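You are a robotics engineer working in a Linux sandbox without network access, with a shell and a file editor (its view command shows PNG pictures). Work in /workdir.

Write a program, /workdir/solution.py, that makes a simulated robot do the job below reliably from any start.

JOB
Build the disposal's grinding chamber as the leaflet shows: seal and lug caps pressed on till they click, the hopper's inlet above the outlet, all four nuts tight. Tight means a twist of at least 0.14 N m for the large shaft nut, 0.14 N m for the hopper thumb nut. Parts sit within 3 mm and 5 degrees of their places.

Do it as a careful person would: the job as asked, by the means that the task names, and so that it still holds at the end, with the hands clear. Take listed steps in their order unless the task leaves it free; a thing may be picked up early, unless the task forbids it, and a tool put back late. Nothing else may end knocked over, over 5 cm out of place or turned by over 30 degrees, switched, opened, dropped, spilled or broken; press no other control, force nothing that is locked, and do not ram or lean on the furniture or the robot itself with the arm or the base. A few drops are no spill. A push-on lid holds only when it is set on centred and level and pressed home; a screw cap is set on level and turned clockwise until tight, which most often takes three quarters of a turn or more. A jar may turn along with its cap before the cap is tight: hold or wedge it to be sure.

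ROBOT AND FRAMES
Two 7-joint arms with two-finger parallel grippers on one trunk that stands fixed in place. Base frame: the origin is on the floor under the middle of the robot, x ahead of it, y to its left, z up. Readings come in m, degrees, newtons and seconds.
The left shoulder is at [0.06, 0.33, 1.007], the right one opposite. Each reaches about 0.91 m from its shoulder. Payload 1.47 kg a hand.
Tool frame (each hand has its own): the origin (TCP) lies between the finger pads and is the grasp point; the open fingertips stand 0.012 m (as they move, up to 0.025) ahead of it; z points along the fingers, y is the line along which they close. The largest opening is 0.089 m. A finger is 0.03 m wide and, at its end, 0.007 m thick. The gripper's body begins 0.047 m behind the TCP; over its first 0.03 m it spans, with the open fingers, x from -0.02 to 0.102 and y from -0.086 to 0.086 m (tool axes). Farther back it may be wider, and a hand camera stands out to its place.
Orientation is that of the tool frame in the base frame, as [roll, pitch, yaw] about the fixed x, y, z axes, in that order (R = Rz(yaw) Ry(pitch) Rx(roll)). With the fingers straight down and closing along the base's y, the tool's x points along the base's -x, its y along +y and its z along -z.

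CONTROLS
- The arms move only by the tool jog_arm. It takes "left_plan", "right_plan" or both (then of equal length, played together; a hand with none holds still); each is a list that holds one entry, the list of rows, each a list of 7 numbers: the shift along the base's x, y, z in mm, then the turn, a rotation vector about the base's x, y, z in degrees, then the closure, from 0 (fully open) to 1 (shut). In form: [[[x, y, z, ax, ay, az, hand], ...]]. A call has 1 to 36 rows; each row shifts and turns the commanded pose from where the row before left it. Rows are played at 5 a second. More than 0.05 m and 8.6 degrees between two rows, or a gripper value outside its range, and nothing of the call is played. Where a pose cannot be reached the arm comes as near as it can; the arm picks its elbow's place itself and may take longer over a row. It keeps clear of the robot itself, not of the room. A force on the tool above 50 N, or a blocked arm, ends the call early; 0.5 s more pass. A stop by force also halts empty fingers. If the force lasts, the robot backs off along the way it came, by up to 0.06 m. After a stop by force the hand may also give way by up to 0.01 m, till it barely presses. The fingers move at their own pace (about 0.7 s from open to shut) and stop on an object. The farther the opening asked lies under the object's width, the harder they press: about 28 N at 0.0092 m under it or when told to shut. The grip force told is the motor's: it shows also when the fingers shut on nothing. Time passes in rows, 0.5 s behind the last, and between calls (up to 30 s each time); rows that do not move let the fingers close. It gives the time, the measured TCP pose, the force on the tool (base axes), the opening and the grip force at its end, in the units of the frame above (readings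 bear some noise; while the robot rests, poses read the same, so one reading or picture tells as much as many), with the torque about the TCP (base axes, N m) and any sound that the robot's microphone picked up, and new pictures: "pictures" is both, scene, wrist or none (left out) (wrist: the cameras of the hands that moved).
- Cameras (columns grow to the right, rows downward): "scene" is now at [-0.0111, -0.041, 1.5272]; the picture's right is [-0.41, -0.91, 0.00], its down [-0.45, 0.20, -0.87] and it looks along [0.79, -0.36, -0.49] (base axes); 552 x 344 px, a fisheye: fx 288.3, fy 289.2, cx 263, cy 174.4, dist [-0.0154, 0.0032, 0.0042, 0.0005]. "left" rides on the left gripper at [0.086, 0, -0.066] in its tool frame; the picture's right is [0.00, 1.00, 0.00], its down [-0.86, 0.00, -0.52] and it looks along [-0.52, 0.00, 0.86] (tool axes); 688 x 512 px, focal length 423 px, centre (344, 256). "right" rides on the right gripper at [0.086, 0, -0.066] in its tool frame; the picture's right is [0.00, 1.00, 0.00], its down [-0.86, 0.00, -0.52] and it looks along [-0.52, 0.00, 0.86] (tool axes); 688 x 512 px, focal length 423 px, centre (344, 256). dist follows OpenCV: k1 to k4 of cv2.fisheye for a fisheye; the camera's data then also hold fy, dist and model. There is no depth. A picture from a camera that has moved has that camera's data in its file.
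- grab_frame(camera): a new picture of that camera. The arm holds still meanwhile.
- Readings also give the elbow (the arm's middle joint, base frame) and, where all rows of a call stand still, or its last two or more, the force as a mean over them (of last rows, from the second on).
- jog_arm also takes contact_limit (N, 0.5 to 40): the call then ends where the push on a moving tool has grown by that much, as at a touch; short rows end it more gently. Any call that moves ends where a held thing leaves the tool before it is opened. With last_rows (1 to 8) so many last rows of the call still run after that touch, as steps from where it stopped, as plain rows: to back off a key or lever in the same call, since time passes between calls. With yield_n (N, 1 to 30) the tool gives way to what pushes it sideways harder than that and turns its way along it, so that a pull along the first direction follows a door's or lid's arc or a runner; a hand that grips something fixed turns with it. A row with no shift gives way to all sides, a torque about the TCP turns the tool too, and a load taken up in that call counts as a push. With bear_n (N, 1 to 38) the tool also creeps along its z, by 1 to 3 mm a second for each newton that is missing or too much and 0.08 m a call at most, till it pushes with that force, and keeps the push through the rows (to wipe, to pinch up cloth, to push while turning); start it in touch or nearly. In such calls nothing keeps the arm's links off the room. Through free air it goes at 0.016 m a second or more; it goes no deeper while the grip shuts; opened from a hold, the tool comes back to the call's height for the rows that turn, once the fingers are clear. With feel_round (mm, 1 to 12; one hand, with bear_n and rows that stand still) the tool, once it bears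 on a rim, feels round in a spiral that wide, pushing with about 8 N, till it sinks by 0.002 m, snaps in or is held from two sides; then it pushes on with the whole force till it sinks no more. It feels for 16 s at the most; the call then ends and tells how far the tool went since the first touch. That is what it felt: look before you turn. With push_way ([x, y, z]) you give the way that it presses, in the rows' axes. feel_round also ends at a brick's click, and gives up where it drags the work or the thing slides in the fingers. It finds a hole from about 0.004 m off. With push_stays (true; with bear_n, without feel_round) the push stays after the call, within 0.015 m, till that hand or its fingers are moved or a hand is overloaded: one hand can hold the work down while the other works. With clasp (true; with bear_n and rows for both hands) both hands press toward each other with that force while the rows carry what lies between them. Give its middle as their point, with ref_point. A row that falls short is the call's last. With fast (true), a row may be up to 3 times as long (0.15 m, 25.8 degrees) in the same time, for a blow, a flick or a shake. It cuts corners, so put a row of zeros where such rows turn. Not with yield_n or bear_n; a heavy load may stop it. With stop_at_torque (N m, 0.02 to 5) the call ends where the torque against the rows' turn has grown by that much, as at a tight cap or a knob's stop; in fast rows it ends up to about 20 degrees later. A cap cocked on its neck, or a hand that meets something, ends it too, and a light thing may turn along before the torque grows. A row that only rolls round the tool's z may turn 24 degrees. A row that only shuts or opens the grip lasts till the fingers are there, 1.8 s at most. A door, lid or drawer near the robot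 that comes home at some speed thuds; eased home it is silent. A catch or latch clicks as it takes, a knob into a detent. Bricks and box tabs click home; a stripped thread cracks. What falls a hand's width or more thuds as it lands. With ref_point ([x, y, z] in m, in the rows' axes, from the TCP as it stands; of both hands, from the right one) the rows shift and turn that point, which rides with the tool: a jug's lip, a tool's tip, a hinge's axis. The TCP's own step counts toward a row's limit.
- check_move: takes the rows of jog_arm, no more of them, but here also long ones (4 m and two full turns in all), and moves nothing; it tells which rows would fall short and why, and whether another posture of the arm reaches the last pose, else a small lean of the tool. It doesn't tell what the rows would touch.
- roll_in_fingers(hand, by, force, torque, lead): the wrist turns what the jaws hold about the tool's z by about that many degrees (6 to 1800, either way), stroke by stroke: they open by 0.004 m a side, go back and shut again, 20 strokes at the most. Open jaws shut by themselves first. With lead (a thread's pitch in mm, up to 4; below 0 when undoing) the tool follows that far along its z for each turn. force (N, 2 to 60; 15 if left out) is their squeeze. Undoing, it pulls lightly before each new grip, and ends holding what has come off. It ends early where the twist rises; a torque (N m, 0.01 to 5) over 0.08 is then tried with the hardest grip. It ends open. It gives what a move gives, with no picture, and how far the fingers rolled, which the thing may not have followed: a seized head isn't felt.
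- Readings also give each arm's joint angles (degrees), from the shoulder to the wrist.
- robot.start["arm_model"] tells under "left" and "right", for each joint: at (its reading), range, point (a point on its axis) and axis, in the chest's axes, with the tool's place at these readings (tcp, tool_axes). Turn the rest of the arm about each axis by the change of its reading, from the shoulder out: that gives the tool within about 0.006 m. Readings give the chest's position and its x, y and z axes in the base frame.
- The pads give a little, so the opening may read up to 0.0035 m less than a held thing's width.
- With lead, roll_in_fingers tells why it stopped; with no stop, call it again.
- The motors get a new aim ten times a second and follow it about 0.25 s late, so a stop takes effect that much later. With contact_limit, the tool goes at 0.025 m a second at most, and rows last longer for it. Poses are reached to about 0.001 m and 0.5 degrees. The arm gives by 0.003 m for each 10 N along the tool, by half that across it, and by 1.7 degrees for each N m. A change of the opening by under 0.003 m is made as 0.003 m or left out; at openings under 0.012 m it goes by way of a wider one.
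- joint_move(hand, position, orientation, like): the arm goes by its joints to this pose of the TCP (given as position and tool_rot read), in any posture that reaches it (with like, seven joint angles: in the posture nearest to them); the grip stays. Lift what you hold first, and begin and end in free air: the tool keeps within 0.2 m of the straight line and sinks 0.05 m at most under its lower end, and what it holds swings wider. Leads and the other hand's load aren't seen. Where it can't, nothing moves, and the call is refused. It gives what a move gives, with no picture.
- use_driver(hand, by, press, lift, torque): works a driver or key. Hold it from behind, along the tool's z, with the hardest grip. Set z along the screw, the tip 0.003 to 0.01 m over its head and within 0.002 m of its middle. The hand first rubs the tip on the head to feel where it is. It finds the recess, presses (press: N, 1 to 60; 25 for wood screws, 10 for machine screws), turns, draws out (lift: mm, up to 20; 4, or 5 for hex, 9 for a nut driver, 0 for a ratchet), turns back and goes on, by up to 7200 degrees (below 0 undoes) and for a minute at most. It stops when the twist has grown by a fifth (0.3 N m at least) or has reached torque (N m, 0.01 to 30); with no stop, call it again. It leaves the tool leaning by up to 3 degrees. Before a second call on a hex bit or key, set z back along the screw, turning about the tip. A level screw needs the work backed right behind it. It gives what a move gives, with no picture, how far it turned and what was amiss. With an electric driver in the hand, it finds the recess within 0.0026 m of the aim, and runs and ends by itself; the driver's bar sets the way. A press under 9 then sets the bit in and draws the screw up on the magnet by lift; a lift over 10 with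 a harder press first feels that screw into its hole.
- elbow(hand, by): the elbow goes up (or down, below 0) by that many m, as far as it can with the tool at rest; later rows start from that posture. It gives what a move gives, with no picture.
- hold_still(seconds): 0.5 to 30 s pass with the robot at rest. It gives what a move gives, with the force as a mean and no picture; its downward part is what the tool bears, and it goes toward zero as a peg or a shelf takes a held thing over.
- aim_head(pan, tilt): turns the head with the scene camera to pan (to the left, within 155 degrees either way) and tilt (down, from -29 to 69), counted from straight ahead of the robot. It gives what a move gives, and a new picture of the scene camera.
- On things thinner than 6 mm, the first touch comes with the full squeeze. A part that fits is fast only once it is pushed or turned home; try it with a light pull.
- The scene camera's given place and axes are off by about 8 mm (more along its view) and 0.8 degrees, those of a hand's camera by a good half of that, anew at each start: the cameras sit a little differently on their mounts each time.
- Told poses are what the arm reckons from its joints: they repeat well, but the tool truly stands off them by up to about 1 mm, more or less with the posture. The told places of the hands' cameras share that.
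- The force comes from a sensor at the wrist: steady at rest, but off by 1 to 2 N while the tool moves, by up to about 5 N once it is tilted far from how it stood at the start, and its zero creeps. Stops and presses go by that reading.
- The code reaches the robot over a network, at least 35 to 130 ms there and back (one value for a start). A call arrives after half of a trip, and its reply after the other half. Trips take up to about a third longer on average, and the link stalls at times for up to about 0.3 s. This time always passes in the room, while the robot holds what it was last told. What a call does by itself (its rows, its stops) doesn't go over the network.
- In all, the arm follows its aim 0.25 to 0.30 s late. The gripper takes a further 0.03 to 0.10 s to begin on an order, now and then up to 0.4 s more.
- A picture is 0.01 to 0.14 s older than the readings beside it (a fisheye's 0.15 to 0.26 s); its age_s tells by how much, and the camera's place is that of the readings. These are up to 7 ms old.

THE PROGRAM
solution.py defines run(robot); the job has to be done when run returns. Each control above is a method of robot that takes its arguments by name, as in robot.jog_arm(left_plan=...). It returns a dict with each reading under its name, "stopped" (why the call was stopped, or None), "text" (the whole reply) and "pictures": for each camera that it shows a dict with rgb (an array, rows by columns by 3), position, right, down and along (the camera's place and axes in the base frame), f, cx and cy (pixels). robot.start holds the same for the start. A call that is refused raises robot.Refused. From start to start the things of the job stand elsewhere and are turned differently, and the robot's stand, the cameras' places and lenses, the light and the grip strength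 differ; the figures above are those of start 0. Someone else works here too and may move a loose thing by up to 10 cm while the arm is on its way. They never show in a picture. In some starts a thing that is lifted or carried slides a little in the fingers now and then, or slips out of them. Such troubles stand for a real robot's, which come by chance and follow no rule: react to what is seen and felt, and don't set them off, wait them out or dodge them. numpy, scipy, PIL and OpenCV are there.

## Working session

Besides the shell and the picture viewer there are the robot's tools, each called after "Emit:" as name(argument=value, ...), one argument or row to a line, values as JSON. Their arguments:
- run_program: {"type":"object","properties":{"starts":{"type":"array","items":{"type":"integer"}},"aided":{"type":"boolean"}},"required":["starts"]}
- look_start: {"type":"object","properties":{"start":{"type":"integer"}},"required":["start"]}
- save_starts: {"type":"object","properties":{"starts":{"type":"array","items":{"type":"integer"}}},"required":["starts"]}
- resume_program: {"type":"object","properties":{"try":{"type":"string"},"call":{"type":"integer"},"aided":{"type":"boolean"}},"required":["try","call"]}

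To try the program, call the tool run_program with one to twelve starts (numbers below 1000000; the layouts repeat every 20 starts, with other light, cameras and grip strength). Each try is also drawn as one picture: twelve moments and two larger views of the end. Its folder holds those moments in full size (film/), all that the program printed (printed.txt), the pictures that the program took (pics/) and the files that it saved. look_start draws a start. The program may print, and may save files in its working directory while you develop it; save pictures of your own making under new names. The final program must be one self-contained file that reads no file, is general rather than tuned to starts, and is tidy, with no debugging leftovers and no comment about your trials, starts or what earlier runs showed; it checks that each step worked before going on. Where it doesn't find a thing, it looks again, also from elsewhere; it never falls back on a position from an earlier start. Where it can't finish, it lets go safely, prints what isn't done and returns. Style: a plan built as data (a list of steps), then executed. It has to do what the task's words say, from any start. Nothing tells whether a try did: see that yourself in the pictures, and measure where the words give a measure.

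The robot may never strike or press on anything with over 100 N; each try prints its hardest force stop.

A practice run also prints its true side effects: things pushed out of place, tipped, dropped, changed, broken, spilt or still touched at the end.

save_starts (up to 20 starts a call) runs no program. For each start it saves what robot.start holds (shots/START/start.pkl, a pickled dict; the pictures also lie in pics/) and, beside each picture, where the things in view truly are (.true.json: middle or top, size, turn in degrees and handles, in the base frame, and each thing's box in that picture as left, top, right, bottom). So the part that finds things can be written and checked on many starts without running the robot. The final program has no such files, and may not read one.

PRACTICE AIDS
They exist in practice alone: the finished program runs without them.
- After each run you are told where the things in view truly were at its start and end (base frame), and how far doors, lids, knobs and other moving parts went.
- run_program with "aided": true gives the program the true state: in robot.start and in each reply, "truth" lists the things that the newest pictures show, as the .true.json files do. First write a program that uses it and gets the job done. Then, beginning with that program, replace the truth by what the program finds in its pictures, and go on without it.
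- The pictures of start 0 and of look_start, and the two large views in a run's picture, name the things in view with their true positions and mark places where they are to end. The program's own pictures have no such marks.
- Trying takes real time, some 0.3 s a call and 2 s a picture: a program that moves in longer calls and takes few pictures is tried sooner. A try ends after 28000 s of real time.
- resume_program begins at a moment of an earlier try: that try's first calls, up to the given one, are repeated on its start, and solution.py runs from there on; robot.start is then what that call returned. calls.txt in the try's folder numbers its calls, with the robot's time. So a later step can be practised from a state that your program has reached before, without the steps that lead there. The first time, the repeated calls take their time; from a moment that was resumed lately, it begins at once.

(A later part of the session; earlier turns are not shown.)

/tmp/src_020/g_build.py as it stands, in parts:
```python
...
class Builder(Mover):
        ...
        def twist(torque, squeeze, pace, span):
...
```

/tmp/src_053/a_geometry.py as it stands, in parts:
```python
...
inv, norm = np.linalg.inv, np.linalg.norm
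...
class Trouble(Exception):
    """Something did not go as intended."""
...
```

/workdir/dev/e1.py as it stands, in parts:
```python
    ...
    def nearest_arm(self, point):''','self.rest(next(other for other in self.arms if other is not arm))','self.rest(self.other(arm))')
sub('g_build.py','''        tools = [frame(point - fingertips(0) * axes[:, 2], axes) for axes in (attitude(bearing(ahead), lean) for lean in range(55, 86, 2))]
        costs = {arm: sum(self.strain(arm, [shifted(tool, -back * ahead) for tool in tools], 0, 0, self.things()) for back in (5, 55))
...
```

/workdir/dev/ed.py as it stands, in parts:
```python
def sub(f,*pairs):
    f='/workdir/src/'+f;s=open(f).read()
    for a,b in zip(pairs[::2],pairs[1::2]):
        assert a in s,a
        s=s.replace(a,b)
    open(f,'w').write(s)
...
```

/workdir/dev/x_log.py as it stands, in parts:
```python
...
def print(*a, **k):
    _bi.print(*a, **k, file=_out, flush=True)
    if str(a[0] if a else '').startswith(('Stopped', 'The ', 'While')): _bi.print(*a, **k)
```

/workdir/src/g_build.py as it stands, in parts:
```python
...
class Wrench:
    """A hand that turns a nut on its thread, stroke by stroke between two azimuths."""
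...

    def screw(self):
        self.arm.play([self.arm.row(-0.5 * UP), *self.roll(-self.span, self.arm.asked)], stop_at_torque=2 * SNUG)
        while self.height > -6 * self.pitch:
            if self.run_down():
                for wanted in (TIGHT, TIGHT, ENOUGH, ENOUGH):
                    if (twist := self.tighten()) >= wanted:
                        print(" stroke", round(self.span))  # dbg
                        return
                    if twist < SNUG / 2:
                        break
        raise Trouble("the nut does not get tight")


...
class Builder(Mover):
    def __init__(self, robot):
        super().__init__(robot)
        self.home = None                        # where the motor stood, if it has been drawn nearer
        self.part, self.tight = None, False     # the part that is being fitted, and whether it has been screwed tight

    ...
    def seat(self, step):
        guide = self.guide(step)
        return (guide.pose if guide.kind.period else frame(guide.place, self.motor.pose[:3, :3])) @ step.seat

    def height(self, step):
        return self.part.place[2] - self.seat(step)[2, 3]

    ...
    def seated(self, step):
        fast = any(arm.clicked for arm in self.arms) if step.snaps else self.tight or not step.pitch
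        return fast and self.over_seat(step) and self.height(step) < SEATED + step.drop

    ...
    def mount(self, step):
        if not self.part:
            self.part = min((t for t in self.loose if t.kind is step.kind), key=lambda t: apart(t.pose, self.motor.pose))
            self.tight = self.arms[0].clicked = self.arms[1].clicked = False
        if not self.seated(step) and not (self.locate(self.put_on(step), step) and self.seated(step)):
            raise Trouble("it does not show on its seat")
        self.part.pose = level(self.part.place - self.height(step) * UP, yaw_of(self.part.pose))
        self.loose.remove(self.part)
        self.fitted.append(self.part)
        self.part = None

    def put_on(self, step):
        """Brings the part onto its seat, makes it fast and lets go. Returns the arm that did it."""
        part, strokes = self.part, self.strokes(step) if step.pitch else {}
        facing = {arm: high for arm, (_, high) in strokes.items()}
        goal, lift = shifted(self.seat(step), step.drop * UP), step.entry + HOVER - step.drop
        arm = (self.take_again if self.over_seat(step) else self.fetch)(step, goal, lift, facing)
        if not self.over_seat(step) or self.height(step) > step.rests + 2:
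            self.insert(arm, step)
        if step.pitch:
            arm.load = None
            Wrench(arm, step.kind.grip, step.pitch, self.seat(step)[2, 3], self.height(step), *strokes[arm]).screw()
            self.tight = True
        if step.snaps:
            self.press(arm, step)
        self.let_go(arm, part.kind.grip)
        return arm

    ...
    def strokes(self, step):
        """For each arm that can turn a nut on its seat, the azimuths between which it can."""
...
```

```bash
cd /workdir/dev; python3 - <<'E'
from ed import *
sub('g_build.py',
'''    def screw(self):
        self.arm.play''','''    def screw(self):
        """Screws the nut tight, and tells its twist."""
        self.arm.play''',
'''  # dbg
                        return
                    if twist''','''  # dbg
                        return twist
                    if twist''',
'''self.part, self.tight = None, False     # the part that is being fitted, and whether it has been screwed tight''',
'''self.part, self.twist = None, 0.0       # the part that is being fitted, and its twist once it is screwed tight''',
'else self.tight or not step.pitch','else self.twist or not step.pitch',
'''            self.tight = self.arms[0].clicked = self.arms[1].clicked = False
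''','''            self.twist, self.arms[0].clicked, self.arms[1].clicked = 0.0, False, False
''',
'''            raise Trouble("it does not show on its seat")
''','''            raise Trouble("it does not show on its seat")
        off = norm(self.part.place - self.seat(step)[:3, 3])
        print(f"Fitted: {step.kind.name}, {off:.1f} mm off" + (f", {self.twist:.2f} N m." if step.pitch else "."))
''',
'''            Wrench(arm, step.kind.grip, step.pitch, self.seat(step)[2, 3], self.height(step), *strokes[arm]).screw()
            self.tight = True
''','''            self.twist = Wrench(arm, step.kind.grip, step.pitch, self.seat(step)[2, 3], self.height(step), *strokes[arm]).screw()
''')
E
grep -n "tight\b" ../src/*.py mock.py | grep "self\.\|s\." ; export OMP_NUM_THREADS=1; python3 build.py x_log.py; (timeout 500 python3 mock.py 0 2 4 9 > /tmp/m1.txt 2>&1 &  timeout 500 python3 mock.py 12 13 14 17 > /tmp/m2.txt 2>&1; wait); cut -c1-250 /tmp/m1.txt /tmp/m2.txt | grep -v Fitted | tail -40
```

```text
../src/g_build.py:132:        self.part, self.twist = None, 0.0       # the part that is being fitted, and its twist once it is screwed tight

== 0 [ 666. -132.] -97 [  18. -281.] [ 15. 295.] DRAW [-40.  -1.   0.] 8.0; seal:r0/0 spacer:r0/0 flywheel:r10/12 nut:r0/1 ~114 lug:r0/3 lug:r0/3 cap:r0/1 cap:r0/1 ring:r0/2 gasket:l0/8    UNREACHABLE left [ 623.11 -131.4  1046.58] [41. 53.  0. 30. -

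== 2 [672.   6.] -89 [   8. -306.] [ 33. 257.] DRAW [-86. -51.  -0.] 8.0; seal:r0/0 spacer:r0/0 flywheel:r5/7 nut:r0/1 ~114 lug:r0/3 lug:r0/3 cap:r0/1 cap:r0/1 ring:r0/2 gasket:l0/6 hopper:l5/11 nut:r0/1 ~68 nut:r0/5 ~68 nut:r0/7 ~68 RETURN [86.2 50.

== 4 [674. -76.] 103 [  54. -289.] [ 74. 274.] DRAW [-43. -14.   0.] 8.0; seal:r0/0 spacer:r0/0 flywheel:r15/19 nut:r0/1 ~114 lug:r0/3 lug:r0/3 cap:r0/1 cap:r0/1 ring:r10/12 gasket:l0/7 hopper:l15/21    UNREACHABLE left [ 630.08  -88.34 1045.57] [37.

== 9 [ 732. -107.] -85 [ -10. -320.] [  4. 264.] DRAW [-113.  -19.    0.] 8.0; seal:r0/0 spacer:r0/0 flywheel:r20/23 nut:r0/1 ~114 lug:r0/3 lug:r0/2 cap:r0/1 cap:r0/1 ring:r0/3 gasket:l0/7 hopper:l15/21 nut:r0/3 ~72 nut:r0/5 ~68 nut:r0/2 ~68 RETURN [

== 12 [687. -79.] -12 [  30. -275.] [ 56. 295.] DRAW [-49. -10.   0.] 8.0; seal:r0/0 spacer:r0/0 flywheel:r15/19 nut:r0/1 ~114 lug:r0/2 lug:r0/1 cap:r0/0 cap:r0/0 ring:r0/2 gasket:l0/7 hopper:l20/34 nut:r0/8 ~72 nut:r0/8 ~24 nut:r0/4 ~72 RETURN [49. 

== 13 [700. -21.] 17 [  19. -270.] [ 43. 286.] DRAW [-103.  -19.    0.] 8.0; seal:r0/0 spacer:r0/0 flywheel:r15/21 nut:r0/1 ~114 lug:r0/1 lug:r0/1 cap:r0/0 cap:r0/0 ring:r0/2 gasket:l0/6 hopper:l15/29 nut:r0/6 ~72 nut:r0/7 ~52 nut:r0/1 ~68 RETURN [10

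== 14 [716. -27.] -167 [ -58. -272.] [ -7. 284.] DRAW [-145.  -10.    0.] 8.0; seal:r0/0 spacer:r0/0 flywheel:r0/1 nut:r0/1 ~114 lug:r0/3 lug:r0/2 lug:r0/2 cap:r0/0 cap:r0/0 ring:r0/1 gasket:l0/6 hopper:l5/12 nut:r0/6 ~72 nut:r0/3 ~68 nut:r0/8 ~68 RE

== 17 [684. -34.] 86 [  44. -301.] [ 89. 268.] DRAW [-84. -32.   0.] 8.0; seal:r0/0 spacer:r0/0 flywheel:r15/20 nut:r0/1 ~114 lug:r0/3 lug:r0/2 cap:r0/1 cap:r0/1 ring:r5/8 gasket:l0/6 hopper:l20/26 hopper:l5/15 nut:r0/8 ~48 nut:r0/4 ~72 nut:r0/6 ~72 
```

```bash
cd /workdir/dev; cat /tmp/m1.txt /tmp/m2.txt | grep -o "RETURN.*\|Traceback.*\|Error.*" | cut -c1-220; grep -c "_RESUME = {" ../solution.py
```

```text
RETURN [40.   0.6  0. ] -97.0;    lean right 57 0 44 17.0; 11 s elbow -520 ups 5
RETURN [86.2 50.8  0. ] -89.0;    lean right 61 0 41 2.0; 11 s elbow -520 ups 4
RETURN [42.9 13.6  0. ] 103.0;    lean right 61 0 40 1.0; 20 s elbow -571 ups 3
RETURN [113.4  19.3   0. ] -85.0;    lean right 63 10 30 11.0; 10 s elbow -514 ups 5
RETURN [49.   9.9  0. ] -12.0;    lean right 63 10 38 11.0; 12 s elbow -502 ups 4
RETURN [103.3  18.7   0. ] 17.0;    lean right 69 20 44 21.0; 10 s elbow -533 ups 3
RETURN [144.7   9.8   0. ] -167.0;    lean right 59 0 53 15.0; 14 s elbow -525 ups 4
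RETURN [83.9 32.5  0. ] 86.0;    lean right 61 0 32 1.0; 15 s elbow -496 ups 5
0
```

Emit:
run_program(
  starts=[220,222,223,224,229,230,231,232,233,234,235,237],
)

```text
start 220: the program ran to its end; ended at 1220 s after 694 calls; force stops 0; side effects: none; picture: runs/055_start220/film.png
truly, at the start (base frame, m): compact disposal motor middle [0.667, -0.132, 0.825], turned -97.0 degrees; shaft spacer middle [0.564, -0.398, 0.749], turned -83.0 degrees; flywheel middle [0.791, -0.464, 0.754], turned -83.0 degrees; swivel lug middle [0.615, -0.339, 0.748], turned -83.0 degrees; swivel lug middle [0.622, -0.395, 0.748], turned -83.0 degrees; grind ring middle [0.773, -0.343, 0.762], turned -83.0 degrees; body gasket middle [0.591, 0.199, 0.756], turned -90.0 degrees; hopper middle [0.744, 0.146, 0.796], turned -90.0 degrees; shaft seal middle [0.557, -0.343, 0.748], turned -83.0 degrees; large shaft nut middle [0.57, -0.454, 0.75], turned -83.0 degrees; lug cap middle [0.628, -0.447, 0.749], turned -83.0 degrees; lug cap middle [0.635, -0.503, 0.749], turned -83.0 degrees; hopper thumb nut middle [0.577, -0.509, 0.75], turned -83.0 degrees; hopper thumb nut middle [0.679, -0.385, 0.75], turned -83.0 degrees; hopper thumb nut middle [0.686, -0.44, 0.75], turned -83.0 degrees; flywheel tray middle [0.684, -0.412, 0.745], turned -83.0 degrees
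truly, at the end (base frame, m): compact disposal motor middle [0.63, -0.137, 0.825], turned -100.0 degrees; flywheel middle [0.629, -0.136, 0.89], turned -101.0 degrees; grind ring middle [0.629, -0.136, 0.879], turned -33.0 degrees; body gasket middle [0.628, -0.136, 0.865], turned -176.0 degrees; hopper middle [0.708, 0.132, 0.799], turned -92.0 degrees; large shaft nut middle [0.629, -0.136, 0.907], turned 20.0 degrees
While fitting a swivel lug: the swivel lug is no longer where it was.
While fitting a hopper: stopped in row 7 (left hand): the held thing left the tool; the commanded pose is now the measured one.
While fitting a hopper: the hopper is no longer where it was.
While fitting a hopper: the hopper is no longer where it was.
While fitting a hopper: the hopper is no longer where it was.
While fitting a hopper: the hopper is no longer where it was.
While fitting a hopper: the hopper is no longer where it was.
While fitting a hopper: the hopper is no longer where it was.
While fitting a hopper: the hopper is no longer where it was.
Stopped while fitting a hopper: it went wrong too often.

start 222: the program ran to its end; ended at 1363 s after 683 calls; force stops 0; side effects: none; picture: runs/055_start222/film.png
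truly, at the start (base frame, m): compact disposal motor middle [0.673, 0.005, 0.825], turned -89.0 degrees; shaft spacer middle [0.559, -0.284, 0.749], turned -84.0 degrees; flywheel middle [0.786, -0.352, 0.754], turned -84.0 degrees; swivel lug middle [0.612, -0.225, 0.748], turned -84.0 degrees; swivel lug middle [0.617, -0.281, 0.748], turned -84.0 degrees; grind ring middle [0.769, -0.232, 0.762], turned -84.0 degrees; body gasket middle [0.613, 0.294, 0.756], turned -87.0 degrees; hopper middle [0.769, 0.25, 0.796], turned -87.0 degrees; shaft seal middle [0.553, -0.228, 0.748], turned -84.0 degrees; large shaft nut middle [0.565, -0.339, 0.75], turned -84.0 degrees; lug cap middle [0.623, -0.333, 0.749], turned -84.0 degrees; lug cap middle [0.629, -0.389, 0.749], turned -84.0 degrees; hopper thumb nut middle [0.571, -0.395, 0.75], turned -84.0 degrees; hopper thumb nut middle [0.675, -0.272, 0.75], turned -84.0 degrees; hopper thumb nut middle [0.681, -0.327, 0.75], turned -84.0 degrees; hopper tray middle [0.705, 0.264, 0.746], turned -87.0 degrees
truly, at the end (base frame, m): compact disposal motor middle [0.673, 0.009, 0.825], turned -92.0 degrees; flywheel middle [0.671, 0.009, 0.89], turned -93.0 degrees; swivel lug middle [0.672, 0.036, 0.889], turned -92.0 degrees; grind ring middle [0.671, 0.009, 0.879], turned -27.0 degrees; hopper middle [0.681, 0.009, 0.922], turned -92.0 degrees; large shaft nut middle [0.671, 0.009, 0.907], turned 10.0 degrees; lug cap middle [0.672, 0.04, 0.899], turned 21.0 degrees; lug cap middle [0.67, -0.022, 0.899], turned 31.0 degrees
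While fitting a swivel lug: the swivel lug is no longer where it was.
The grinding chamber is built.

start 223: the program ran to its end; ended at 1464 s after 701 calls; force stops 0; side effects: none; picture: runs/055_start223/film.png
truly, at the start (base frame, m): compact disposal motor middle [0.679, -0.068, 0.825], turned -95.0 degrees; shaft spacer middle [0.573, -0.329, 0.749], turned -88.0 degrees; flywheel middle [0.794, -0.414, 0.754], turned -88.0 degrees; swivel lug middle [0.629, -0.275, 0.748], turned -88.0 degrees; swivel lug middle [0.631, -0.33, 0.748], turned -88.0 degrees; grind ring middle [0.786, -0.292, 0.762], turned -88.0 degrees; body gasket middle [0.642, 0.255, 0.756], turned -96.0 degrees; hopper middle [0.788, 0.187, 0.796], turned -96.0 degrees; shaft seal middle [0.571, -0.273, 0.748], turned -88.0 degrees; large shaft nut middle [0.575, -0.385, 0.75], turned -88.0 degrees; lug cap middle [0.633, -0.383, 0.749], turned -88.0 degrees; lug cap middle [0.635, -0.439, 0.749], turned -88.0 degrees; hopper thumb nut middle [0.577, -0.441, 0.75], turned -88.0 degrees; hopper thumb nut middle [0.689, -0.325, 0.75], turned -88.0 degrees; hopper thumb nut middle [0.691, -0.381, 0.75], turned -88.0 degrees; hopper tray middle [0.728, 0.211, 0.746], turned -96.0 degrees
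truly, at the end (base frame, m): compact disposal motor middle [0.681, -0.068, 0.825], turned -99.0 degrees; flywheel middle [0.679, -0.068, 0.89], turned -101.0 degrees; swivel lug middle [0.684, -0.041, 0.889], turned -100.0 degrees; swivel lug middle [0.673, -0.102, 0.889], turned -100.0 degrees; grind ring middle [0.679, -0.068, 0.879], turned -21.0 degrees; hopper middle [0.689, -0.069, 0.922], turned -99.0 degrees; large shaft nut middle [0.68, -0.068, 0.907], turned 17.0 degrees; lug cap middle [0.685, -0.038, 0.899], turned 22.0 degrees; lug cap middle [0.674, -0.099, 0.899], turned 15.0 degrees; hopper thumb nut middle [0.771, -0.083, 0.88], turned -58.0 degrees
While fitting a body gasket: stopped in row 4 (left hand): the held thing left the tool; the commanded pose is now the measured one.
The grinding chamber is built.

start 224: the program ran to its end; ended at 1568 s after 741 calls; force stops 0; side effects: none; picture: runs/055_start224/film.png
truly, at the start (base frame, m): compact disposal motor middle [0.673, -0.076, 0.825], turned 103.0 degrees; shaft spacer middle [0.617, -0.321, 0.749], turned -97.0 degrees; flywheel middle [0.823, -0.438, 0.754], turned -97.0 degrees; swivel lug middle [0.681, -0.276, 0.748], turned -97.0 degrees; swivel lug middle [0.674, -0.331, 0.748], turned -97.0 degrees; grind ring middle [0.833, -0.316, 0.762], turned -97.0 degrees; body gasket middle [0.66, 0.238, 0.756], turned -93.0 degrees; hopper middle [0.81, 0.176, 0.796], turned -93.0 degrees; shaft seal middle [0.623, -0.266, 0.748], turned -97.0 degrees; large shaft nut middle [0.61, -0.377, 0.75], turned -97.0 degrees; lug cap middle [0.668, -0.384, 0.749], turned -97.0 degrees; lug cap middle [0.661, -0.439, 0.749], turned -97.0 degrees; hopper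 thumb nut middle [0.604, -0.432, 0.75], turned -97.0 degrees; hopper thumb nut middle [0.732, -0.335, 0.75], turned -97.0 degrees; hopper thumb nut middle [0.726, -0.39, 0.75], turned -97.0 degrees; hopper tray middle [0.748, 0.198, 0.746], turned -93.0 degrees
truly, at the end (base frame, m): compact disposal motor middle [0.674, -0.075, 0.825], turned 103.0 degrees; flywheel middle [0.675, -0.075, 0.89], turned -78.0 degrees; swivel lug middle [0.668, -0.041, 0.889], turned 102.0 degrees; grind ring middle [0.675, -0.075, 0.879], turned -98.0 degrees; hopper middle [0.668, -0.076, 0.922], turned 103.0 degrees; large shaft nut middle [0.676, -0.074, 0.907], turned 0.0 degrees; lug cap middle [0.669, -0.044, 0.899], turned -142.0 degrees
While fitting a grind ring: the grind ring has slid in the fingers.
The grinding chamber is built.

start 229: the program ran to its end; ended at 1874 s after 892 calls; force stops 0; side effects: none; picture: runs/055_start229/film.png
truly, at the start (base frame, m): compact disposal motor middle [0.733, -0.107, 0.825], turned -85.0 degrees; shaft spacer middle [0.601, -0.413, 0.749], turned -83.0 degrees; flywheel middle [0.829, -0.479, 0.754], turned -83.0 degrees; swivel lug middle [0.653, -0.354, 0.748], turned -83.0 degrees; swivel lug middle [0.66, -0.409, 0.748], turned -83.0 degrees; grind ring middle [0.811, -0.358, 0.762], turned -83.0 degrees; body gasket middle [0.645, 0.191, 0.756], turned -89.0 degrees; hopper middle [0.799, 0.142, 0.796], turned -89.0 degrees; shaft seal middle [0.595, -0.357, 0.748], turned -83.0 degrees; large shaft nut middle [0.608, -0.468, 0.75], turned -83.0 degrees; lug cap middle [0.665, -0.462, 0.749], turned -83.0 degrees; lug cap middle [0.672, -0.517, 0.749], turned -83.0 degrees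; hopper thumb nut middle [0.614, -0.524, 0.75], turned -83.0 degrees; hopper thumb nut middle [0.717, -0.399, 0.75], turned -83.0 degrees; hopper thumb nut middle [0.723, -0.455, 0.75], turned -83.0 degrees; hopper tray middle [0.736, 0.159, 0.746], turned -89.0 degrees
truly, at the end (base frame, m): compact disposal motor middle [0.733, -0.105, 0.825], turned -81.0 degrees; flywheel middle [0.731, -0.105, 0.89], turned -81.0 degrees; swivel lug middle [0.727, -0.078, 0.889], turned -81.0 degrees; swivel lug middle [0.736, -0.139, 0.889], turned -80.0 degrees; grind ring middle [0.731, -0.105, 0.879], turned -62.0 degrees; hopper middle [0.741, -0.103, 0.922], turned -81.0 degrees; large shaft nut middle [0.732, -0.105, 0.907], turned 21.0 degrees; lug cap middle [0.727, -0.074, 0.899], turned 43.0 degrees; lug cap middle [0.736, -0.136, 0.899], turned 43.0 degrees
While fitting a shaft seal: the shaft seal has slipped out of the fingers.
While fitting a flywheel: stopped in row 5 (right hand): the held thing left the tool; the commanded pose is now the measured one.
While fitting a swivel lug: stopped in row 7 (right hand): the held thing left the tool; the commanded pose is now the measured one.
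While fitting a thumb nut: the thumb nut has slid in the fingers.
While fitting a thumb nut: the thumb nut has slid in the fingers.
The grinding chamber is built.

start 230: the program ran to its end; ended at 1244 s after 718 calls; force stops 0; side effects: none; picture: runs/055_start230/film.png
truly, at the start (base frame, m): compact disposal motor middle [0.688, -0.076, 0.825], turned -96.0 degrees; shaft spacer middle [0.564, -0.309, 0.749], turned -92.0 degrees; flywheel middle [0.779, -0.408, 0.754], turned -92.0 degrees; swivel lug middle [0.624, -0.258, 0.748], turned -92.0 degrees; swivel lug middle [0.622, -0.314, 0.748], turned -92.0 degrees; grind ring middle [0.779, -0.286, 0.762], turned -92.0 degrees; body gasket middle [0.62, 0.23, 0.756], turned -85.0 degrees; hopper middle [0.777, 0.19, 0.796], turned -85.0 degrees; shaft seal middle [0.566, -0.253, 0.748], turned -92.0 degrees; large shaft nut middle [0.562, -0.365, 0.75], turned -92.0 degrees; lug cap middle [0.62, -0.367, 0.749], turned -92.0 degrees; lug cap middle [0.618, -0.423, 0.749], turned -92.0 degrees; hopper thumb nut middle [0.56, -0.421, 0.75], turned -92.0 degrees; hopper thumb nut middle [0.68, -0.313, 0.75], turned -92.0 degrees; hopper thumb nut middle [0.678, -0.369, 0.75], turned -92.0 degrees; flywheel tray middle [0.681, -0.341, 0.745], turned -92.0 degrees
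truly, at the end (base frame, m): compact disposal motor middle [0.62, -0.099, 0.825], turned -99.0 degrees; flywheel middle [0.619, -0.099, 0.89], turned -100.0 degrees; grind ring middle [0.779, -0.286, 0.762], turned -92.0 degrees; body gasket middle [0.62, 0.23, 0.756], turned -85.0 degrees; hopper middle [0.777, 0.19, 0.796], turned -85.0 degrees; large shaft nut middle [0.619, -0.099, 0.907], turned 14.0 degrees
While fitting a shaft spacer: the shaft spacer is no longer where it was.
While truing up the flywheel and its lugs: they stay askew.
While truing up the flywheel and its lugs: they stay askew.
While truing up the flywheel and its lugs: they stay askew.
Stopped while truing up the flywheel and its lugs: it went wrong too often.

start 231: the program ran to its end; ended at 1483 s after 707 calls; force stops 0; side effects: none; picture: runs/055_start231/film.png
truly, at the start (base frame, m): compact disposal motor middle [0.663, -0.014, 0.825], turned -107.0 degrees; shaft spacer middle [0.564, -0.311, 0.749], turned -92.0 degrees; flywheel middle [0.783, -0.422, 0.754], turned -149.0 degrees; swivel lug middle [0.624, -0.261, 0.748], turned -92.0 degrees; swivel lug middle [0.622, -0.317, 0.748], turned -92.0 degrees; grind ring middle [0.779, -0.289, 0.762], turned -92.0 degrees; body gasket middle [0.594, 0.289, 0.756], turned -88.0 degrees; hopper middle [0.748, 0.24, 0.796], turned -88.0 degrees; shaft seal middle [0.566, -0.255, 0.748], turned -92.0 degrees; large shaft nut middle [0.562, -0.367, 0.75], turned -92.0 degrees; lug cap middle [0.62, -0.369, 0.749], turned -92.0 degrees; lug cap middle [0.618, -0.425, 0.749], turned -92.0 degrees; hopper thumb nut middle [0.56, -0.423, 0.75], turned -92.0 degrees; hopper thumb nut middle [0.68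, -0.315, 0.75], turned -92.0 degrees; hopper thumb nut middle [0.678, -0.371, 0.75], turned -92.0 degrees
truly, at the end (base frame, m): compact disposal motor middle [0.663, -0.011, 0.825], turned -107.0 degrees; flywheel middle [0.661, -0.011, 0.89], turned -106.0 degrees; grind ring middle [0.661, -0.011, 0.879], turned -49.0 degrees; hopper middle [0.671, -0.013, 0.922], turned -107.0 degrees; large shaft nut middle [0.662, -0.011, 0.907], turned 16.0 degrees; lug cap middle [0.67, 0.019, 0.899], turned 12.0 degrees
While fitting a lug cap: the lug cap has slid in the fingers.
The grinding chamber is built.

start 232: the program ran to its end; ended at 1465 s after 656 calls; force stops 0; side effects: none; picture: runs/055_start232/film.png
truly, at the start (base frame, m): compact disposal motor middle [0.687, -0.078, 0.825], turned -12.0 degrees; shaft spacer middle [0.599, -0.323, 0.749], turned -91.0 degrees; flywheel middle [0.815, -0.42, 0.754], turned -91.0 degrees; swivel lug middle [0.659, -0.272, 0.748], turned -91.0 degrees; swivel lug middle [0.657, -0.328, 0.748], turned -91.0 degrees; grind ring middle [0.814, -0.298, 0.762], turned -91.0 degrees; body gasket middle [0.65, 0.243, 0.756], turned -85.0 degrees; hopper middle [0.807, 0.203, 0.796], turned -85.0 degrees; shaft seal middle [0.601, -0.267, 0.748], turned -91.0 degrees; large shaft nut middle [0.598, -0.379, 0.75], turned -91.0 degrees; lug cap middle [0.656, -0.38, 0.749], turned -91.0 degrees; lug cap middle [0.655, -0.436, 0.749], turned -91.0 degrees; hopper thumb nut middle [0.597, -0.435, 0.75], turned -91.0 degrees; hopper thumb nut middle [0.715, -0.325, 0.75], turned -91.0 degrees; hopper thumb nut middle [0.714, -0.381, 0.75], turned -91.0 degrees; flywheel tray middle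 [0.717, -0.353, 0.745], turned -91.0 degrees
truly, at the end (base frame, m): compact disposal motor middle [0.688, -0.076, 0.825], turned -14.0 degrees; flywheel middle [0.687, -0.078, 0.89], turned -13.0 degrees; swivel lug middle [0.66, -0.071, 0.889], turned -14.0 degrees; grind ring middle [0.687, -0.078, 0.879], turned -15.0 degrees; hopper middle [0.69, -0.069, 0.922], turned -14.0 degrees; large shaft nut middle [0.688, -0.078, 0.907], turned 7.0 degrees; lug cap middle [0.657, -0.071, 0.899], turned -75.0 degrees; lug cap middle [0.717, -0.085, 0.899], turned -76.0 degrees; hopper thumb nut middle [0.71, 0.012, 0.88], turned 17.0 degrees; hopper thumb nut middle [0.599, -0.103, 0.88], turned 145.0 degrees
The grinding chamber is built.

start 233: the program ran to its end; ended at 1782 s after 848 calls; force stops 0; side effects: none; picture: runs/055_start233/film.png
truly, at the start (base frame, m): compact disposal motor middle [0.7, -0.02, 0.825], turned 17.0 degrees; shaft spacer middle [0.602, -0.267, 0.749], turned -88.0 degrees; flywheel middle [0.822, -0.353, 0.754], turned -88.0 degrees; swivel lug middle [0.658, -0.213, 0.748], turned -88.0 degrees; swivel lug middle [0.66, -0.269, 0.748], turned -88.0 degrees; grind ring middle [0.815, -0.231, 0.762], turned -88.0 degrees; body gasket middle [0.651, 0.294, 0.756], turned -86.0 degrees; hopper middle [0.806, 0.251, 0.796], turned -86.0 degrees; shaft seal middle [0.6, -0.211, 0.748], turned -88.0 degrees; large shaft nut middle [0.603, -0.323, 0.75], turned -88.0 degrees; lug cap middle [0.661, -0.322, 0.749], turned -88.0 degrees; lug cap middle [0.663, -0.378, 0.749], turned -88.0 degrees; hopper thumb nut middle [0.605, -0.379, 0.75], turned -88.0 degrees; hopper thumb nut middle [0.718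, -0.264, 0.75], turned -88.0 degrees; hopper thumb nut middle [0.719, -0.32, 0.75], turned -88.0 degrees; flywheel tray middle [0.72, -0.292, 0.745], turned -88.0 degrees
truly, at the end (base frame, m): compact disposal motor middle [0.699, -0.018, 0.825], turned 16.0 degrees; flywheel middle [0.699, -0.02, 0.89], turned -162.0 degrees; swivel lug middle [0.673, -0.029, 0.889], turned 17.0 degrees; grind ring middle [0.699, -0.02, 0.879], turned 3.0 degrees; hopper middle [0.697, -0.011, 0.922], turned 16.0 degrees; large shaft nut middle [0.7, -0.02, 0.907], turned 6.0 degrees; lug cap middle [0.67, -0.029, 0.899], turned -55.0 degrees; hopper thumb nut middle [0.674, 0.069, 0.88], turned 55.0 degrees; hopper thumb nut middle [0.636, -0.086, 0.88], turned 178.0 degrees
While fitting a flywheel: stopped in row 4 (right hand): the held thing left the tool; the commanded pose is now the measured one.
While fitting a swivel lug: the swivel lug has slid in the fingers.
While fitting a swivel lug: the swivel lug has slid in the fingers.
While fitting a thumb nut: stopped in row 4 (right hand): the held thing left the tool; the commanded pose is now the measured one.
The grinding chamber is built.

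start 234: the program ran to its end; ended at 1051 s after 530 calls; force stops 0; side effects: none; picture: runs/055_start234/film.png
truly, at the start (base frame, m): compact disposal motor middle [0.716, -0.028, 0.825], turned -167.0 degrees; shaft spacer middle [0.541, -0.272, 0.749], turned -89.0 degrees; flywheel middle [0.761, -0.359, 0.754], turned -89.0 degrees; swivel lug middle [0.597, -0.218, 0.748], turned -89.0 degrees; swivel lug middle [0.599, -0.274, 0.748], turned -89.0 degrees; grind ring middle [0.754, -0.237, 0.762], turned -89.0 degrees; body gasket middle [0.614, 0.278, 0.756], turned -80.0 degrees; hopper middle [0.773, 0.251, 0.796], turned -80.0 degrees; shaft seal middle [0.539, -0.216, 0.748], turned -89.0 degrees; large shaft nut middle [0.542, -0.328, 0.75], turned -89.0 degrees; lug cap middle [0.6, -0.327, 0.749], turned -89.0 degrees; lug cap middle [0.601, -0.383, 0.749], turned -89.0 degrees; hopper thumb nut middle [0.543, -0.384, 0.75], turned -89.0 degrees; hopper thumb nut middle [0.657, -0.269, 0.75], turned -89.0 degrees; hopper thumb nut middle [0.658, -0.325, 0.75], turned -89.0 degrees; hopper tray middle [0.708, 0.259, 0.746], turned -80.0 degrees
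truly, at the end (base frame, m): compact disposal motor middle [0.588, -0.055, 0.825], turned -174.0 degrees; flywheel middle [0.588, -0.054, 0.89], turned 6.0 degrees; grind ring middle [0.754, -0.237, 0.762], turned -89.0 degrees; body gasket middle [0.614, 0.278, 0.756], turned -80.0 degrees; hopper middle [0.773, 0.251, 0.796], turned -80.0 degrees; large shaft nut middle [0.588, -0.054, 0.907], turned -1.0 degrees
While fitting a shaft spacer: the shaft spacer has slid in the fingers.
While fitting a shaft nut: the shaft nut is no longer where it was.
While fitting a swivel lug: the swivel lug is no longer where it was.
While fitting a swivel lug: the swivel lug is no longer where it was.
While fitting a swivel lug: the swivel lug is no longer where it was.
While fitting a swivel lug: the swivel lug is no longer where it was.
While fitting a swivel lug: the swivel lug is no longer where it was.
While fitting a swivel lug: the swivel lug is no longer where it was.
While fitting a swivel lug: the swivel lug is no longer where it was.
While fitting a swivel lug: the swivel lug is no longer where it was.
Stopped while fitting a swivel lug: it went wrong too often.

start 235: the program ran to its end; ended at 1465 s after 700 calls; force stops 0; side effects: none; picture: runs/055_start235/film.png
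truly, at the start (base frame, m): compact disposal motor middle [0.677, -0.06, 0.825], turned 8.0 degrees; shaft spacer middle [0.549, -0.304, 0.749], turned -93.0 degrees; flywheel middle [0.746, -0.415, 0.754], turned 19.0 degrees; swivel lug middle [0.609, -0.254, 0.748], turned -93.0 degrees; swivel lug middle [0.607, -0.31, 0.748], turned -93.0 degrees; grind ring middle [0.764, -0.284, 0.762], turned -93.0 degrees; body gasket middle [0.595, 0.24, 0.756], turned -90.0 degrees; hopper middle [0.748, 0.187, 0.796], turned -90.0 degrees; shaft seal middle [0.552, -0.248, 0.748], turned -93.0 degrees; large shaft nut middle [0.547, -0.36, 0.75], turned -93.0 degrees; lug cap middle [0.605, -0.363, 0.749], turned -93.0 degrees; lug cap middle [0.602, -0.419, 0.749], turned -93.0 degrees; hopper thumb nut middle [0.544, -0.416, 0.75], turned -93.0 degrees; hopper thumb nut middle [0.665, -0.309, 0.75], turned -93.0 degrees; hopper thumb nut middle [0.662, -0.365, 0.75], turned -93.0 degrees; flywheel tray middle [0.666, -0.337, 0.745], turned -93.0 degrees
truly, at the end (base frame, m): compact disposal motor middle [0.678, -0.058, 0.825], turned 7.0 degrees; flywheel middle [0.678, -0.06, 0.89], turned 6.0 degrees; swivel lug middle [0.65, -0.062, 0.889], turned 9.0 degrees; grind ring middle [0.677, -0.06, 0.879], turned -71.0 degrees; hopper middle [0.677, -0.051, 0.922], turned 7.0 degrees; large shaft nut middle [0.678, -0.06, 0.907], turned -1.0 degrees; lug cap middle [0.647, -0.063, 0.899], turned -56.0 degrees; hopper thumb nut middle [0.667, 0.032, 0.88], turned 43.0 degrees
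The grinding chamber is built.

start 237: the program ran to its end; ended at 1832 s after 854 calls; force stops 1, the hardest at 50 N; side effects: none; picture: runs/055_start237/film.png
truly, at the start (base frame, m): compact disposal motor middle [0.683, -0.034, 0.825], turned 86.0 degrees; shaft spacer middle [0.61, -0.312, 0.749], turned -87.0 degrees; flywheel middle [0.832, -0.395, 0.754], turned -87.0 degrees; swivel lug middle [0.665, -0.257, 0.748], turned -87.0 degrees; swivel lug middle [0.668, -0.313, 0.748], turned -87.0 degrees; grind ring middle [0.822, -0.273, 0.762], turned -87.0 degrees; body gasket middle [0.684, 0.271, 0.756], turned -91.0 degrees; hopper middle [0.836, 0.216, 0.796], turned -91.0 degrees; shaft seal middle [0.607, -0.256, 0.748], turned -87.0 degrees; large shaft nut middle [0.612, -0.368, 0.75], turned -87.0 degrees; lug cap middle [0.67, -0.366, 0.749], turned -87.0 degrees; lug cap middle [0.673, -0.422, 0.749], turned -87.0 degrees; hopper thumb nut middle [0.615, -0.424, 0.75], turned -87.0 degrees; hopper thumb nut middle [0.726, -0.307, 0.75], turned -87.0 degrees; hopper thumb nut middle [0.728, -0.363, 0.75], turned -87.0 degrees
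truly, at the end (base frame, m): compact disposal motor middle [0.684, -0.036, 0.825], turned 88.0 degrees; flywheel middle [0.686, -0.036, 0.89], turned -92.0 degrees; swivel lug middle [0.684, -0.064, 0.889], turned 90.0 degrees; swivel lug middle [0.687, -0.002, 0.889], turned 87.0 degrees; grind ring middle [0.686, -0.036, 0.879], turned -90.0 degrees; hopper middle [0.678, -0.036, 0.922], turned 87.0 degrees; large shaft nut middle [0.686, -0.036, 0.907], turned 19.0 degrees; lug cap middle [0.687, -0.005, 0.899], turned 33.0 degrees; hopper thumb nut middle [0.594, -0.032, 0.88], turned 97.0 degrees
While fitting a lug cap: the lug cap is no longer where it was.
While fitting a body gasket: stopped in row 4 (left hand): the held thing left the tool; the commanded pose is now the measured one.
While fitting a thumb nut: the thumb nut has slid in the fingers.
While pushing the motor back to its place: stopped in row 11 (right hand): the arm was blocked (forearm on something outside); the commanded pose is now the measured one.
The grinding chamber is built.
```

```bash
cd /workdir/dev; grep -A60 '#15@' ../runs/055_start220/out.txt | cut -c1-200 | head -70; echo; grep -A200 '#12@' ../runs/055_start230/out.txt | grep askew | tr -d '\n' | sed 's/askew//g; s/  */ /g'; echo; echo; grep -A60 '#8@' ../runs/055_start234/out.txt | cut -c1-160 | head -50
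```

```text
#15@522   track motor [-0.6  0.5  1.2] 0.1 0.9
PICK hopper left cost 26.3 lean 20 az -15 855.3
  spot [0.04 0.12 0.34] -0.0 0.87
  spot [-0.67 -0.19  0.07] 0.1 0.82
  grip 81.8 27.2 [ 1.3 -0.7  0. ]
  firm [0. 0. 0.] 0.0 0.8
  firm [0.1 0.4 0.1] 0.0 0.81
While fitting a hopper: stopped in row 7 (left hand): the held thing left the tool; the commanded pose is now the measured one.
  search 0 0 0 0 [ 1. -0. -1.] 0.74
  search 0 0 0 0 [-36. -16.   0.] 0.49
  track motor [-1.1  0.3  1.4] -0.0 0.88
PICK hopper left cost 26.3 lean 20 az -17 930.0
While fitting a hopper: the hopper is no longer where it was.
  search 0 0 0 0 [ 1. -1. -1.] 0.76
  search 0 0 0 0 [0. 1. 1.] 0.51
  track motor [-0.5  0.7  1.5] -0.0 0.89
PICK hopper left cost 26.3 lean 20 az -17 974.4
While fitting a hopper: the hopper is no longer where it was.
  search 0 0 0 0 [ 1. -1. -2.] 0.76
  search 0 0 0 0 [ 0. -0.  1.] 0.51
  track motor [-0.6  0.6  1.2] -0.0 0.9
PICK hopper left cost 26.3 lean 20 az -17 1022.0
While fitting a hopper: the hopper is no longer where it was.
  search 0 0 0 0 [ 1. -0. -1.] 0.75
  search 0 0 0 0 [-0.  0.  1.] 0.52
  track motor [-0.6  0.1  1.6] -0.1 0.9
PICK hopper left cost 26.3 lean 20 az -17 1061.9
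While fitting a hopper: the hopper is no longer where it was.
  search 0 0 0 0 [ 1. -0. -1.] 0.76
  search 0 0 0 0 [-0. -1.  1.] 0.49
  track motor [-0.4  0.7  1.4] -0.1 0.89
PICK hopper left cost 26.3 lean 20 az -17 1110.4
While fitting a hopper: the hopper is no longer where it was.
  search 0 0 0 0 [ 0. -1. -1.] 0.75
  search 0 0 0 0 [0. 0. 1.] 0.51
  track motor [-0.6  0.4  1.5] -0.1 0.9
PICK hopper left cost 26.3 lean 20 az -17 1155.7
  spot [0.33 2.23 2.23] -2.2 0.49
While fitting a hopper: the hopper is no longer where it was.
  search 0 0 0 0 [ 0. -0. -1.] 0.75
  search 0 0 0 0 [-1. -3.  1.] 0.5
  track motor [-0.4  0.5  1.2] 0.0 0.89
PICK hopper left cost 26.3 lean 20 az -17 1208.6
While fitting a hopper: the hopper is no longer where it was.
Stopped while fitting a hopper: it went wrong too often.
Not done: fitting a hopper; fitting a thumb nut; fitting a thumb nut; fitting a thumb nut; pushing the motor back to its place; clearing the hands.

 [-0.5 -2. -2.9] [-0.5 2.7 -0.6] [-0.4 2.5 3.7] [-0.6 -5.8 2.9] [-0.9 3.8 -1.1] [-0.9 -1.5 3.3] [-0.8 -0.9 -2.2] [-0.8 -0.9 -4.2]While truing up the flywheel and its lugs: they stay . [ 0. -0.1 -2.4] [ 0. -1.1 2.3] [ 2.5 5.4 -0.3] [-2.3 0.1 -7.3] [ 0.4 -1. -3. ] [ 1.8 4.8 -0.9] [1.8 2.7 2.8] [-2. -1.6 -4.7]While truing up the flywheel and its lugs: they stay . [-2. -5.6 3.3] [-2. 2.7 1.7] [-2.2 -6.5 -2.3] [-6.3 2.2 -0.4] [-0.1 10.5 5.7] [-0.1 -0.8 5.7] [0.5 4. 3.7] [ 0.5 2.6 -0.4]While truing up the flywheel and its lugs: they stay .

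#8@311 PICK swivel lug right cost 21.1 lean 10 az 89 577.8
  spot [ 0.17  0.26 -0.29] 3.4 0.89
While fitting a swivel lug: the swivel lug is no longer where it was.
  search 0 0 0 0 [ 0. -0.  1.] 0.86
  search 0 0 0 0 [-0. -0.  0.] 0.77
  inspect 2 [0.87]
PICK swivel lug right cost 21.4 lean 10 az 92 635.9
  spot [0.32 0.16 0.5 ] -0.2 0.9
While fitting a swivel lug: the swivel lug is no longer where it was.
  search 0 0 0 0 [-0. -0. -0.] 0.87
  search 0 0 0 0 [-0. -0.  0.] 0.73
  inspect 2 [0.87]
PICK swivel lug right cost 21.1 lean 10 az 92 698.4
  spot [ 0.74 -0.14  0.34] -0.3 0.88
While fitting a swivel lug: the swivel lug is no longer where it was.
  search 0 0 0 0 [0. 0. 0.] 0.85
  search 0 0 0 0 [-0. -0.  0.] 0.7
  inspect 2 [0.88]
PICK swivel lug right cost 20.5 lean 10 az 92 759.2
  spot [-0.1  -0.2   0.38] 0.1 0.88
While fitting a swivel lug: the swivel lug is no longer where it was.
  search 0 0 0 0 [ 0.  0. -0.] 0.87
  search 0 0 0 0 [-0. -0.  0.] 0.73
  inspect 2 [0.87]
PICK swivel lug right cost 20.6 lean 10 az 92 820.3
  spot [0.08 0.17 0.1 ] 1.1 0.88
While fitting a swivel lug: the swivel lug is no longer where it was.
  search 0 0 0 0 [ 0. -0.  0.] 0.87
  search 0 0 0 0 [ 0. -0.  0.] 0.76
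  inspect 2 [0.85]
PICK swivel lug right cost 21.4 lean 10 az 92 883.0
  spot [0.12 0.11 0.27] -0.2 0.86
While fitting a swivel lug: the swivel lug is no longer where it was.
  search 0 0 0 0 [-0. -0.  0.] 0.86
  search 0 0 0 0 [ 0. -1.  0.] 0.74
  inspect 2 [0.84]
PICK swivel lug right cost 21.7 lean 10 az 92 950.0
  spot [ 0.11 -0.04  0.84] -0.2 0.9
While fitting a swivel lug: the swivel lug is no longer where it was.
  search 0 0 0 0 [-0.  0. -0.] 0.86
  search 0 0 0 0 [ 0. -0.  0.] 0.76
  inspect 2 [0.9]
PICK swivel lug right cost 20.5 lean 10 az 92 1016.1
  spot [0.16 0.   0.42] 0.2 0.89
While fitting a swivel lug: the swivel lug is no longer where it was.
Stopped while fitting a swivel lug: it went wrong too often.
Not done: fitting a swivel lug; fitting a swivel lug; fitting a lug cap; fitting a lug cap; truing up the flywheel and its lugs; fitting a grind ring; fitting a
```

```bash
cd /workdir/dev; python3 calls.py 055_start234 311 335 | cut -c1-230; python3 calls.py 053_start214 239 256 | cut -c1-230; sed -n 1,40p lib.py | cut -c1-200
```

```text
312 580 jog_a r 1 [ 0.   0.  21.7  0.   0.   0. ]  -> [587.5 -52.7 982.3] az70 w34.1 F [-0.5  0.4  0. ] M0.00 
313 581 joint r    -> [ 598.5 -218.5  984.3] az89 w34.1 F [-0.4  0.5  0.3] M-0.01 
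314 582 jog_a r 1 [0. 0. 0. 0. 0. 0.]  -> [ 598.6 -218.1  984.4] az89 w27.3 F [-0.3  0.5  0.3] M-0.01 
317 586 jog_a r 8 [   0.1    0.5 -172.    -0.2    0.1    3.3]  -> [ 598.6 -217.5  812.8] az92 w27.3 F [-0.3  0.3  0.3] M0.00 
318 588 jog_a r 5 [  0.1  -0.1 -18.9   0.4  -0.2   0.4] {'contact_limit': 4.0} -> [ 598.5 -216.6  802.8] az92 w27.3 F [-0.2  1.1  1. ] M-0.05 stopped in row 5 (right hand): the force on the tool changed by as much as was asked; th
322 591 jog_a r 1 [0. 0. 0. 0. 0. 0.]  -> [ 598.4 -216.7  802.9] az92 w35.3 F [-0.6  0.8  0.5] M-0.01 
323 599 jog_a r 36 [  0.    0.  142.2   0.    0.    0. ] {'contact_limit': 9} -> [ 598.4 -217.4  943.8] az92 w35.3 F [-0.6  0.2 -0.1] M-0.02 
324 602 jog_a r 10 [ 0.   0.  39.5  0.   0.   0. ] {'contact_limit': 9} -> [ 599.  -217.4  982.1] az92 w35.3 F [-0.8  0.4 -0.1] M-0.02 
325 604 joint r    -> [ 546.1  -74.4 1094. ] az28 w35.3 F [-0.4  0.2 -0.1] M-0.04 
328 618 joint r    -> [ 553.4 -223.1 1057.7] az12 w35.3 F [-0.4  0.1  0.1] M-0.03 
331 622 joint r    -> [ 399.     8.1 1082.4] az50 w35.3 F [-0.5  0.4  0. ] M0.00 
332 625 joint r    -> [ 583.9 -217.   983. ] az12 w35.3 F [-0.5  0.2  0.2] M0.00 
333 627 jog_a r 8 [  -0.3   -0.4 -155.5   -0.2   -0.    -0.2]  -> [ 583.8 -217.6  828.4] az12 w35.3 F [-0.4  0.4  0.3] M0.00 
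240 456 jog_a r 2 [ 0.   0.  22.7  0.   0.   0. ]  -> [586.6 -49.9 983.5] az71 w33.6 F [ 0.   0.6 -0.5] M0.01 
241 458 joint r    -> [ 597.9 -217.7  985.3] az89 w33.6 F [ 0.   0.1 -0.7] M0.01 
242 460 jog_a r 1 [0. 0. 0. 0. 0. 0.]  -> [ 597.4 -218.2  985.2] az89 w26.9 F [-0.5  0.  -1.2] M-0.01 
245 464 jog_a r 8 [   0.1    1.  -172.3    0.2   -0.     2.7]  -> [ 597.7 -217.5  812.8] az91 w26.9 F [-0.3 -0.1 -0.5] M-0.01 
246 465 jog_a r 5 [ -0.   -0.  -18.4  -0.5  -0.1  -0.1] {'contact_limit': 4.0} -> [ 598.5 -217.   804.4] az92 w26.9 F [-0.3  0.9  0.3] M0.01 stopped in row 5 (right hand): the force on the tool changed by as much as was asked; the
249 468 jog_a r 6 [  0.5  -1.  -20.1   0.2   0.2   0.1] {'contact_limit': 4.0} -> [ 597.6 -216.5  804.2] az91 w26.9 F [-0.2  0.8  0. ] M-0.01 stopped in row 3 (right hand): the force on the tool changed by as much as was asked; th
251 470 jog_a r 1 [0. 0. 0. 0. 0. 0.]  -> [ 597.5 -216.7  804.3] az91 w34.7 F [-0.3  0.1 -0.7] M0.01 
252 478 jog_a r 36 [  0.    0.  141.5   0.    0.    0. ] {'contact_limit': 9} -> [ 597.4 -217.3  944.4] az91 w34.7 F [-0.2  0.  -1.2] M-0.01 
253 481 jog_a r 10 [ 0.   0.  39.3  0.   0.   0. ] {'contact_limit': 9} -> [ 597.2 -217.1  983.8] az91 w34.7 F [ 0.2  0.7 -1.1] M0.00 
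254 483 joint r    -> [ 545.   -70.7 1094.6] az28 w34.7 F [ 0.1  0.4 -1.2] M-0.01 
import sys,glob,json,pickle,time,os
src=''.join(open(f).read() for f in sorted(glob.glob('/workdir/src/[a-z]_*.py')))
exec(compile(src,'solution.py','exec'))
from PIL import Image,ImageDraw
np.set_printoptions(precision=2,suppress=True,linewidth=180)
def pic(f):
    j=json.load(open(f.replace('.png','.json')));j['rgb']=cv2.imread(f)[...,::-1].copy();return j
CAM=frame((86,0,-66),Rotation.from_matrix(np.array([[0,1,0],[-.855,0,-.5185],[-.5185,0,.855]]).T).as_matrix())
def view(f,mount=np.eye(4),w=None):
    v=View(pic(f),mount);v.name=f
    if 'scene' not in f:
        v.tool=v.told@inv(CAM)
        if w is not None: v.hand=Thing(hand_kind(w),v.tool)
    return v
def mnt(c): return frame(c[:3],spin(c[3:]))
R1=mnt([2.36,.5,6.1,-.32,.03,-.12]);L1=mnt([4.6,1.9,-3.5,-.22,-.46,.28])
def overlay(v,things,s=3,others=(),rough=True,crop=True,size=600,gamma=.7):
    im=cv2.resize(((v.rgb/255.)**gamma*255).astype(np.uint8),None,fx=s,fy=s,interpolation=cv2.INTER_CUBIC);U=[]
    for t in things:
        P,W=t.shape.edges(apply(inv(t.pose),v.eye),rough);P=apply(t.pose,P);W=W@t.pose[:3,:3].T;k=v.shows(P,[o for o in (*others,*things) if o is not t])
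        if not k.any(): continue
        n,f,c=v.nearest_edges(P[k],W[k],1);uv=v.project(P[k]);U.append(uv)
        for p,o,w in zip(uv,norm(f-uv,axis=1),c): cv2.circle(im,tuple(np.round(((p+.5)*s-.5)*16).astype(int)),18,(0,255,0) if o<.8 and w>.4 else (255,0,255),-1,cv2.LINE_AA,4)
    im=Image.fromarray(im)
    if crop and U:
        uv=np.concatenate(U);c=(uv.max(0)+uv.min(0))/2*s;h=(uv.max(0)-uv.min(0)).max()*s/2+8*s
        im=im.crop((c[0]-h,c[1]-h,c[0]+h,c[1]+h)).resize((size,size),Image.LANCZOS)
    else: im=im.resize((size,int(size*im.height/im.width)),Image.LANCZOS)
    ImageDraw.Draw(im).text((3,3),'/'.join(getattr(v,'name','').split('/')[-3::2]),fill=(255,255,0));return im
def sheet(ims,cols=3,out='/tmp/m.png'):
    w=max(i.width for i in ims);h=max(i.height for i in ims);M=Image.new('RGB',(w*cols,h*((len(ims)+cols-1)//cols)))
    for k,i in enumerate(ims): M.paste(i,((k%cols)*w,(k//cols)*h))
    M.save(out)
def desc(t): return '%-11s %s yaw %6.1f tilt %4.1f score %.2f'%(t.kind.name,t.place,yaw_of(t.pose),tilt_of(t.pose),t.score)
def tune(build,x,widths=(4,3,3,2,2,1.5,1,1),free=None):
    """build(x)->[(shape,pose,view,others)]; fits the numbers in x"""
    x=dict(x);free=free or list(x)
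    def pts(x,keep=None):
        out=[]
        for n,(sh,T,v,oth) in enumerate(build(x)):
```

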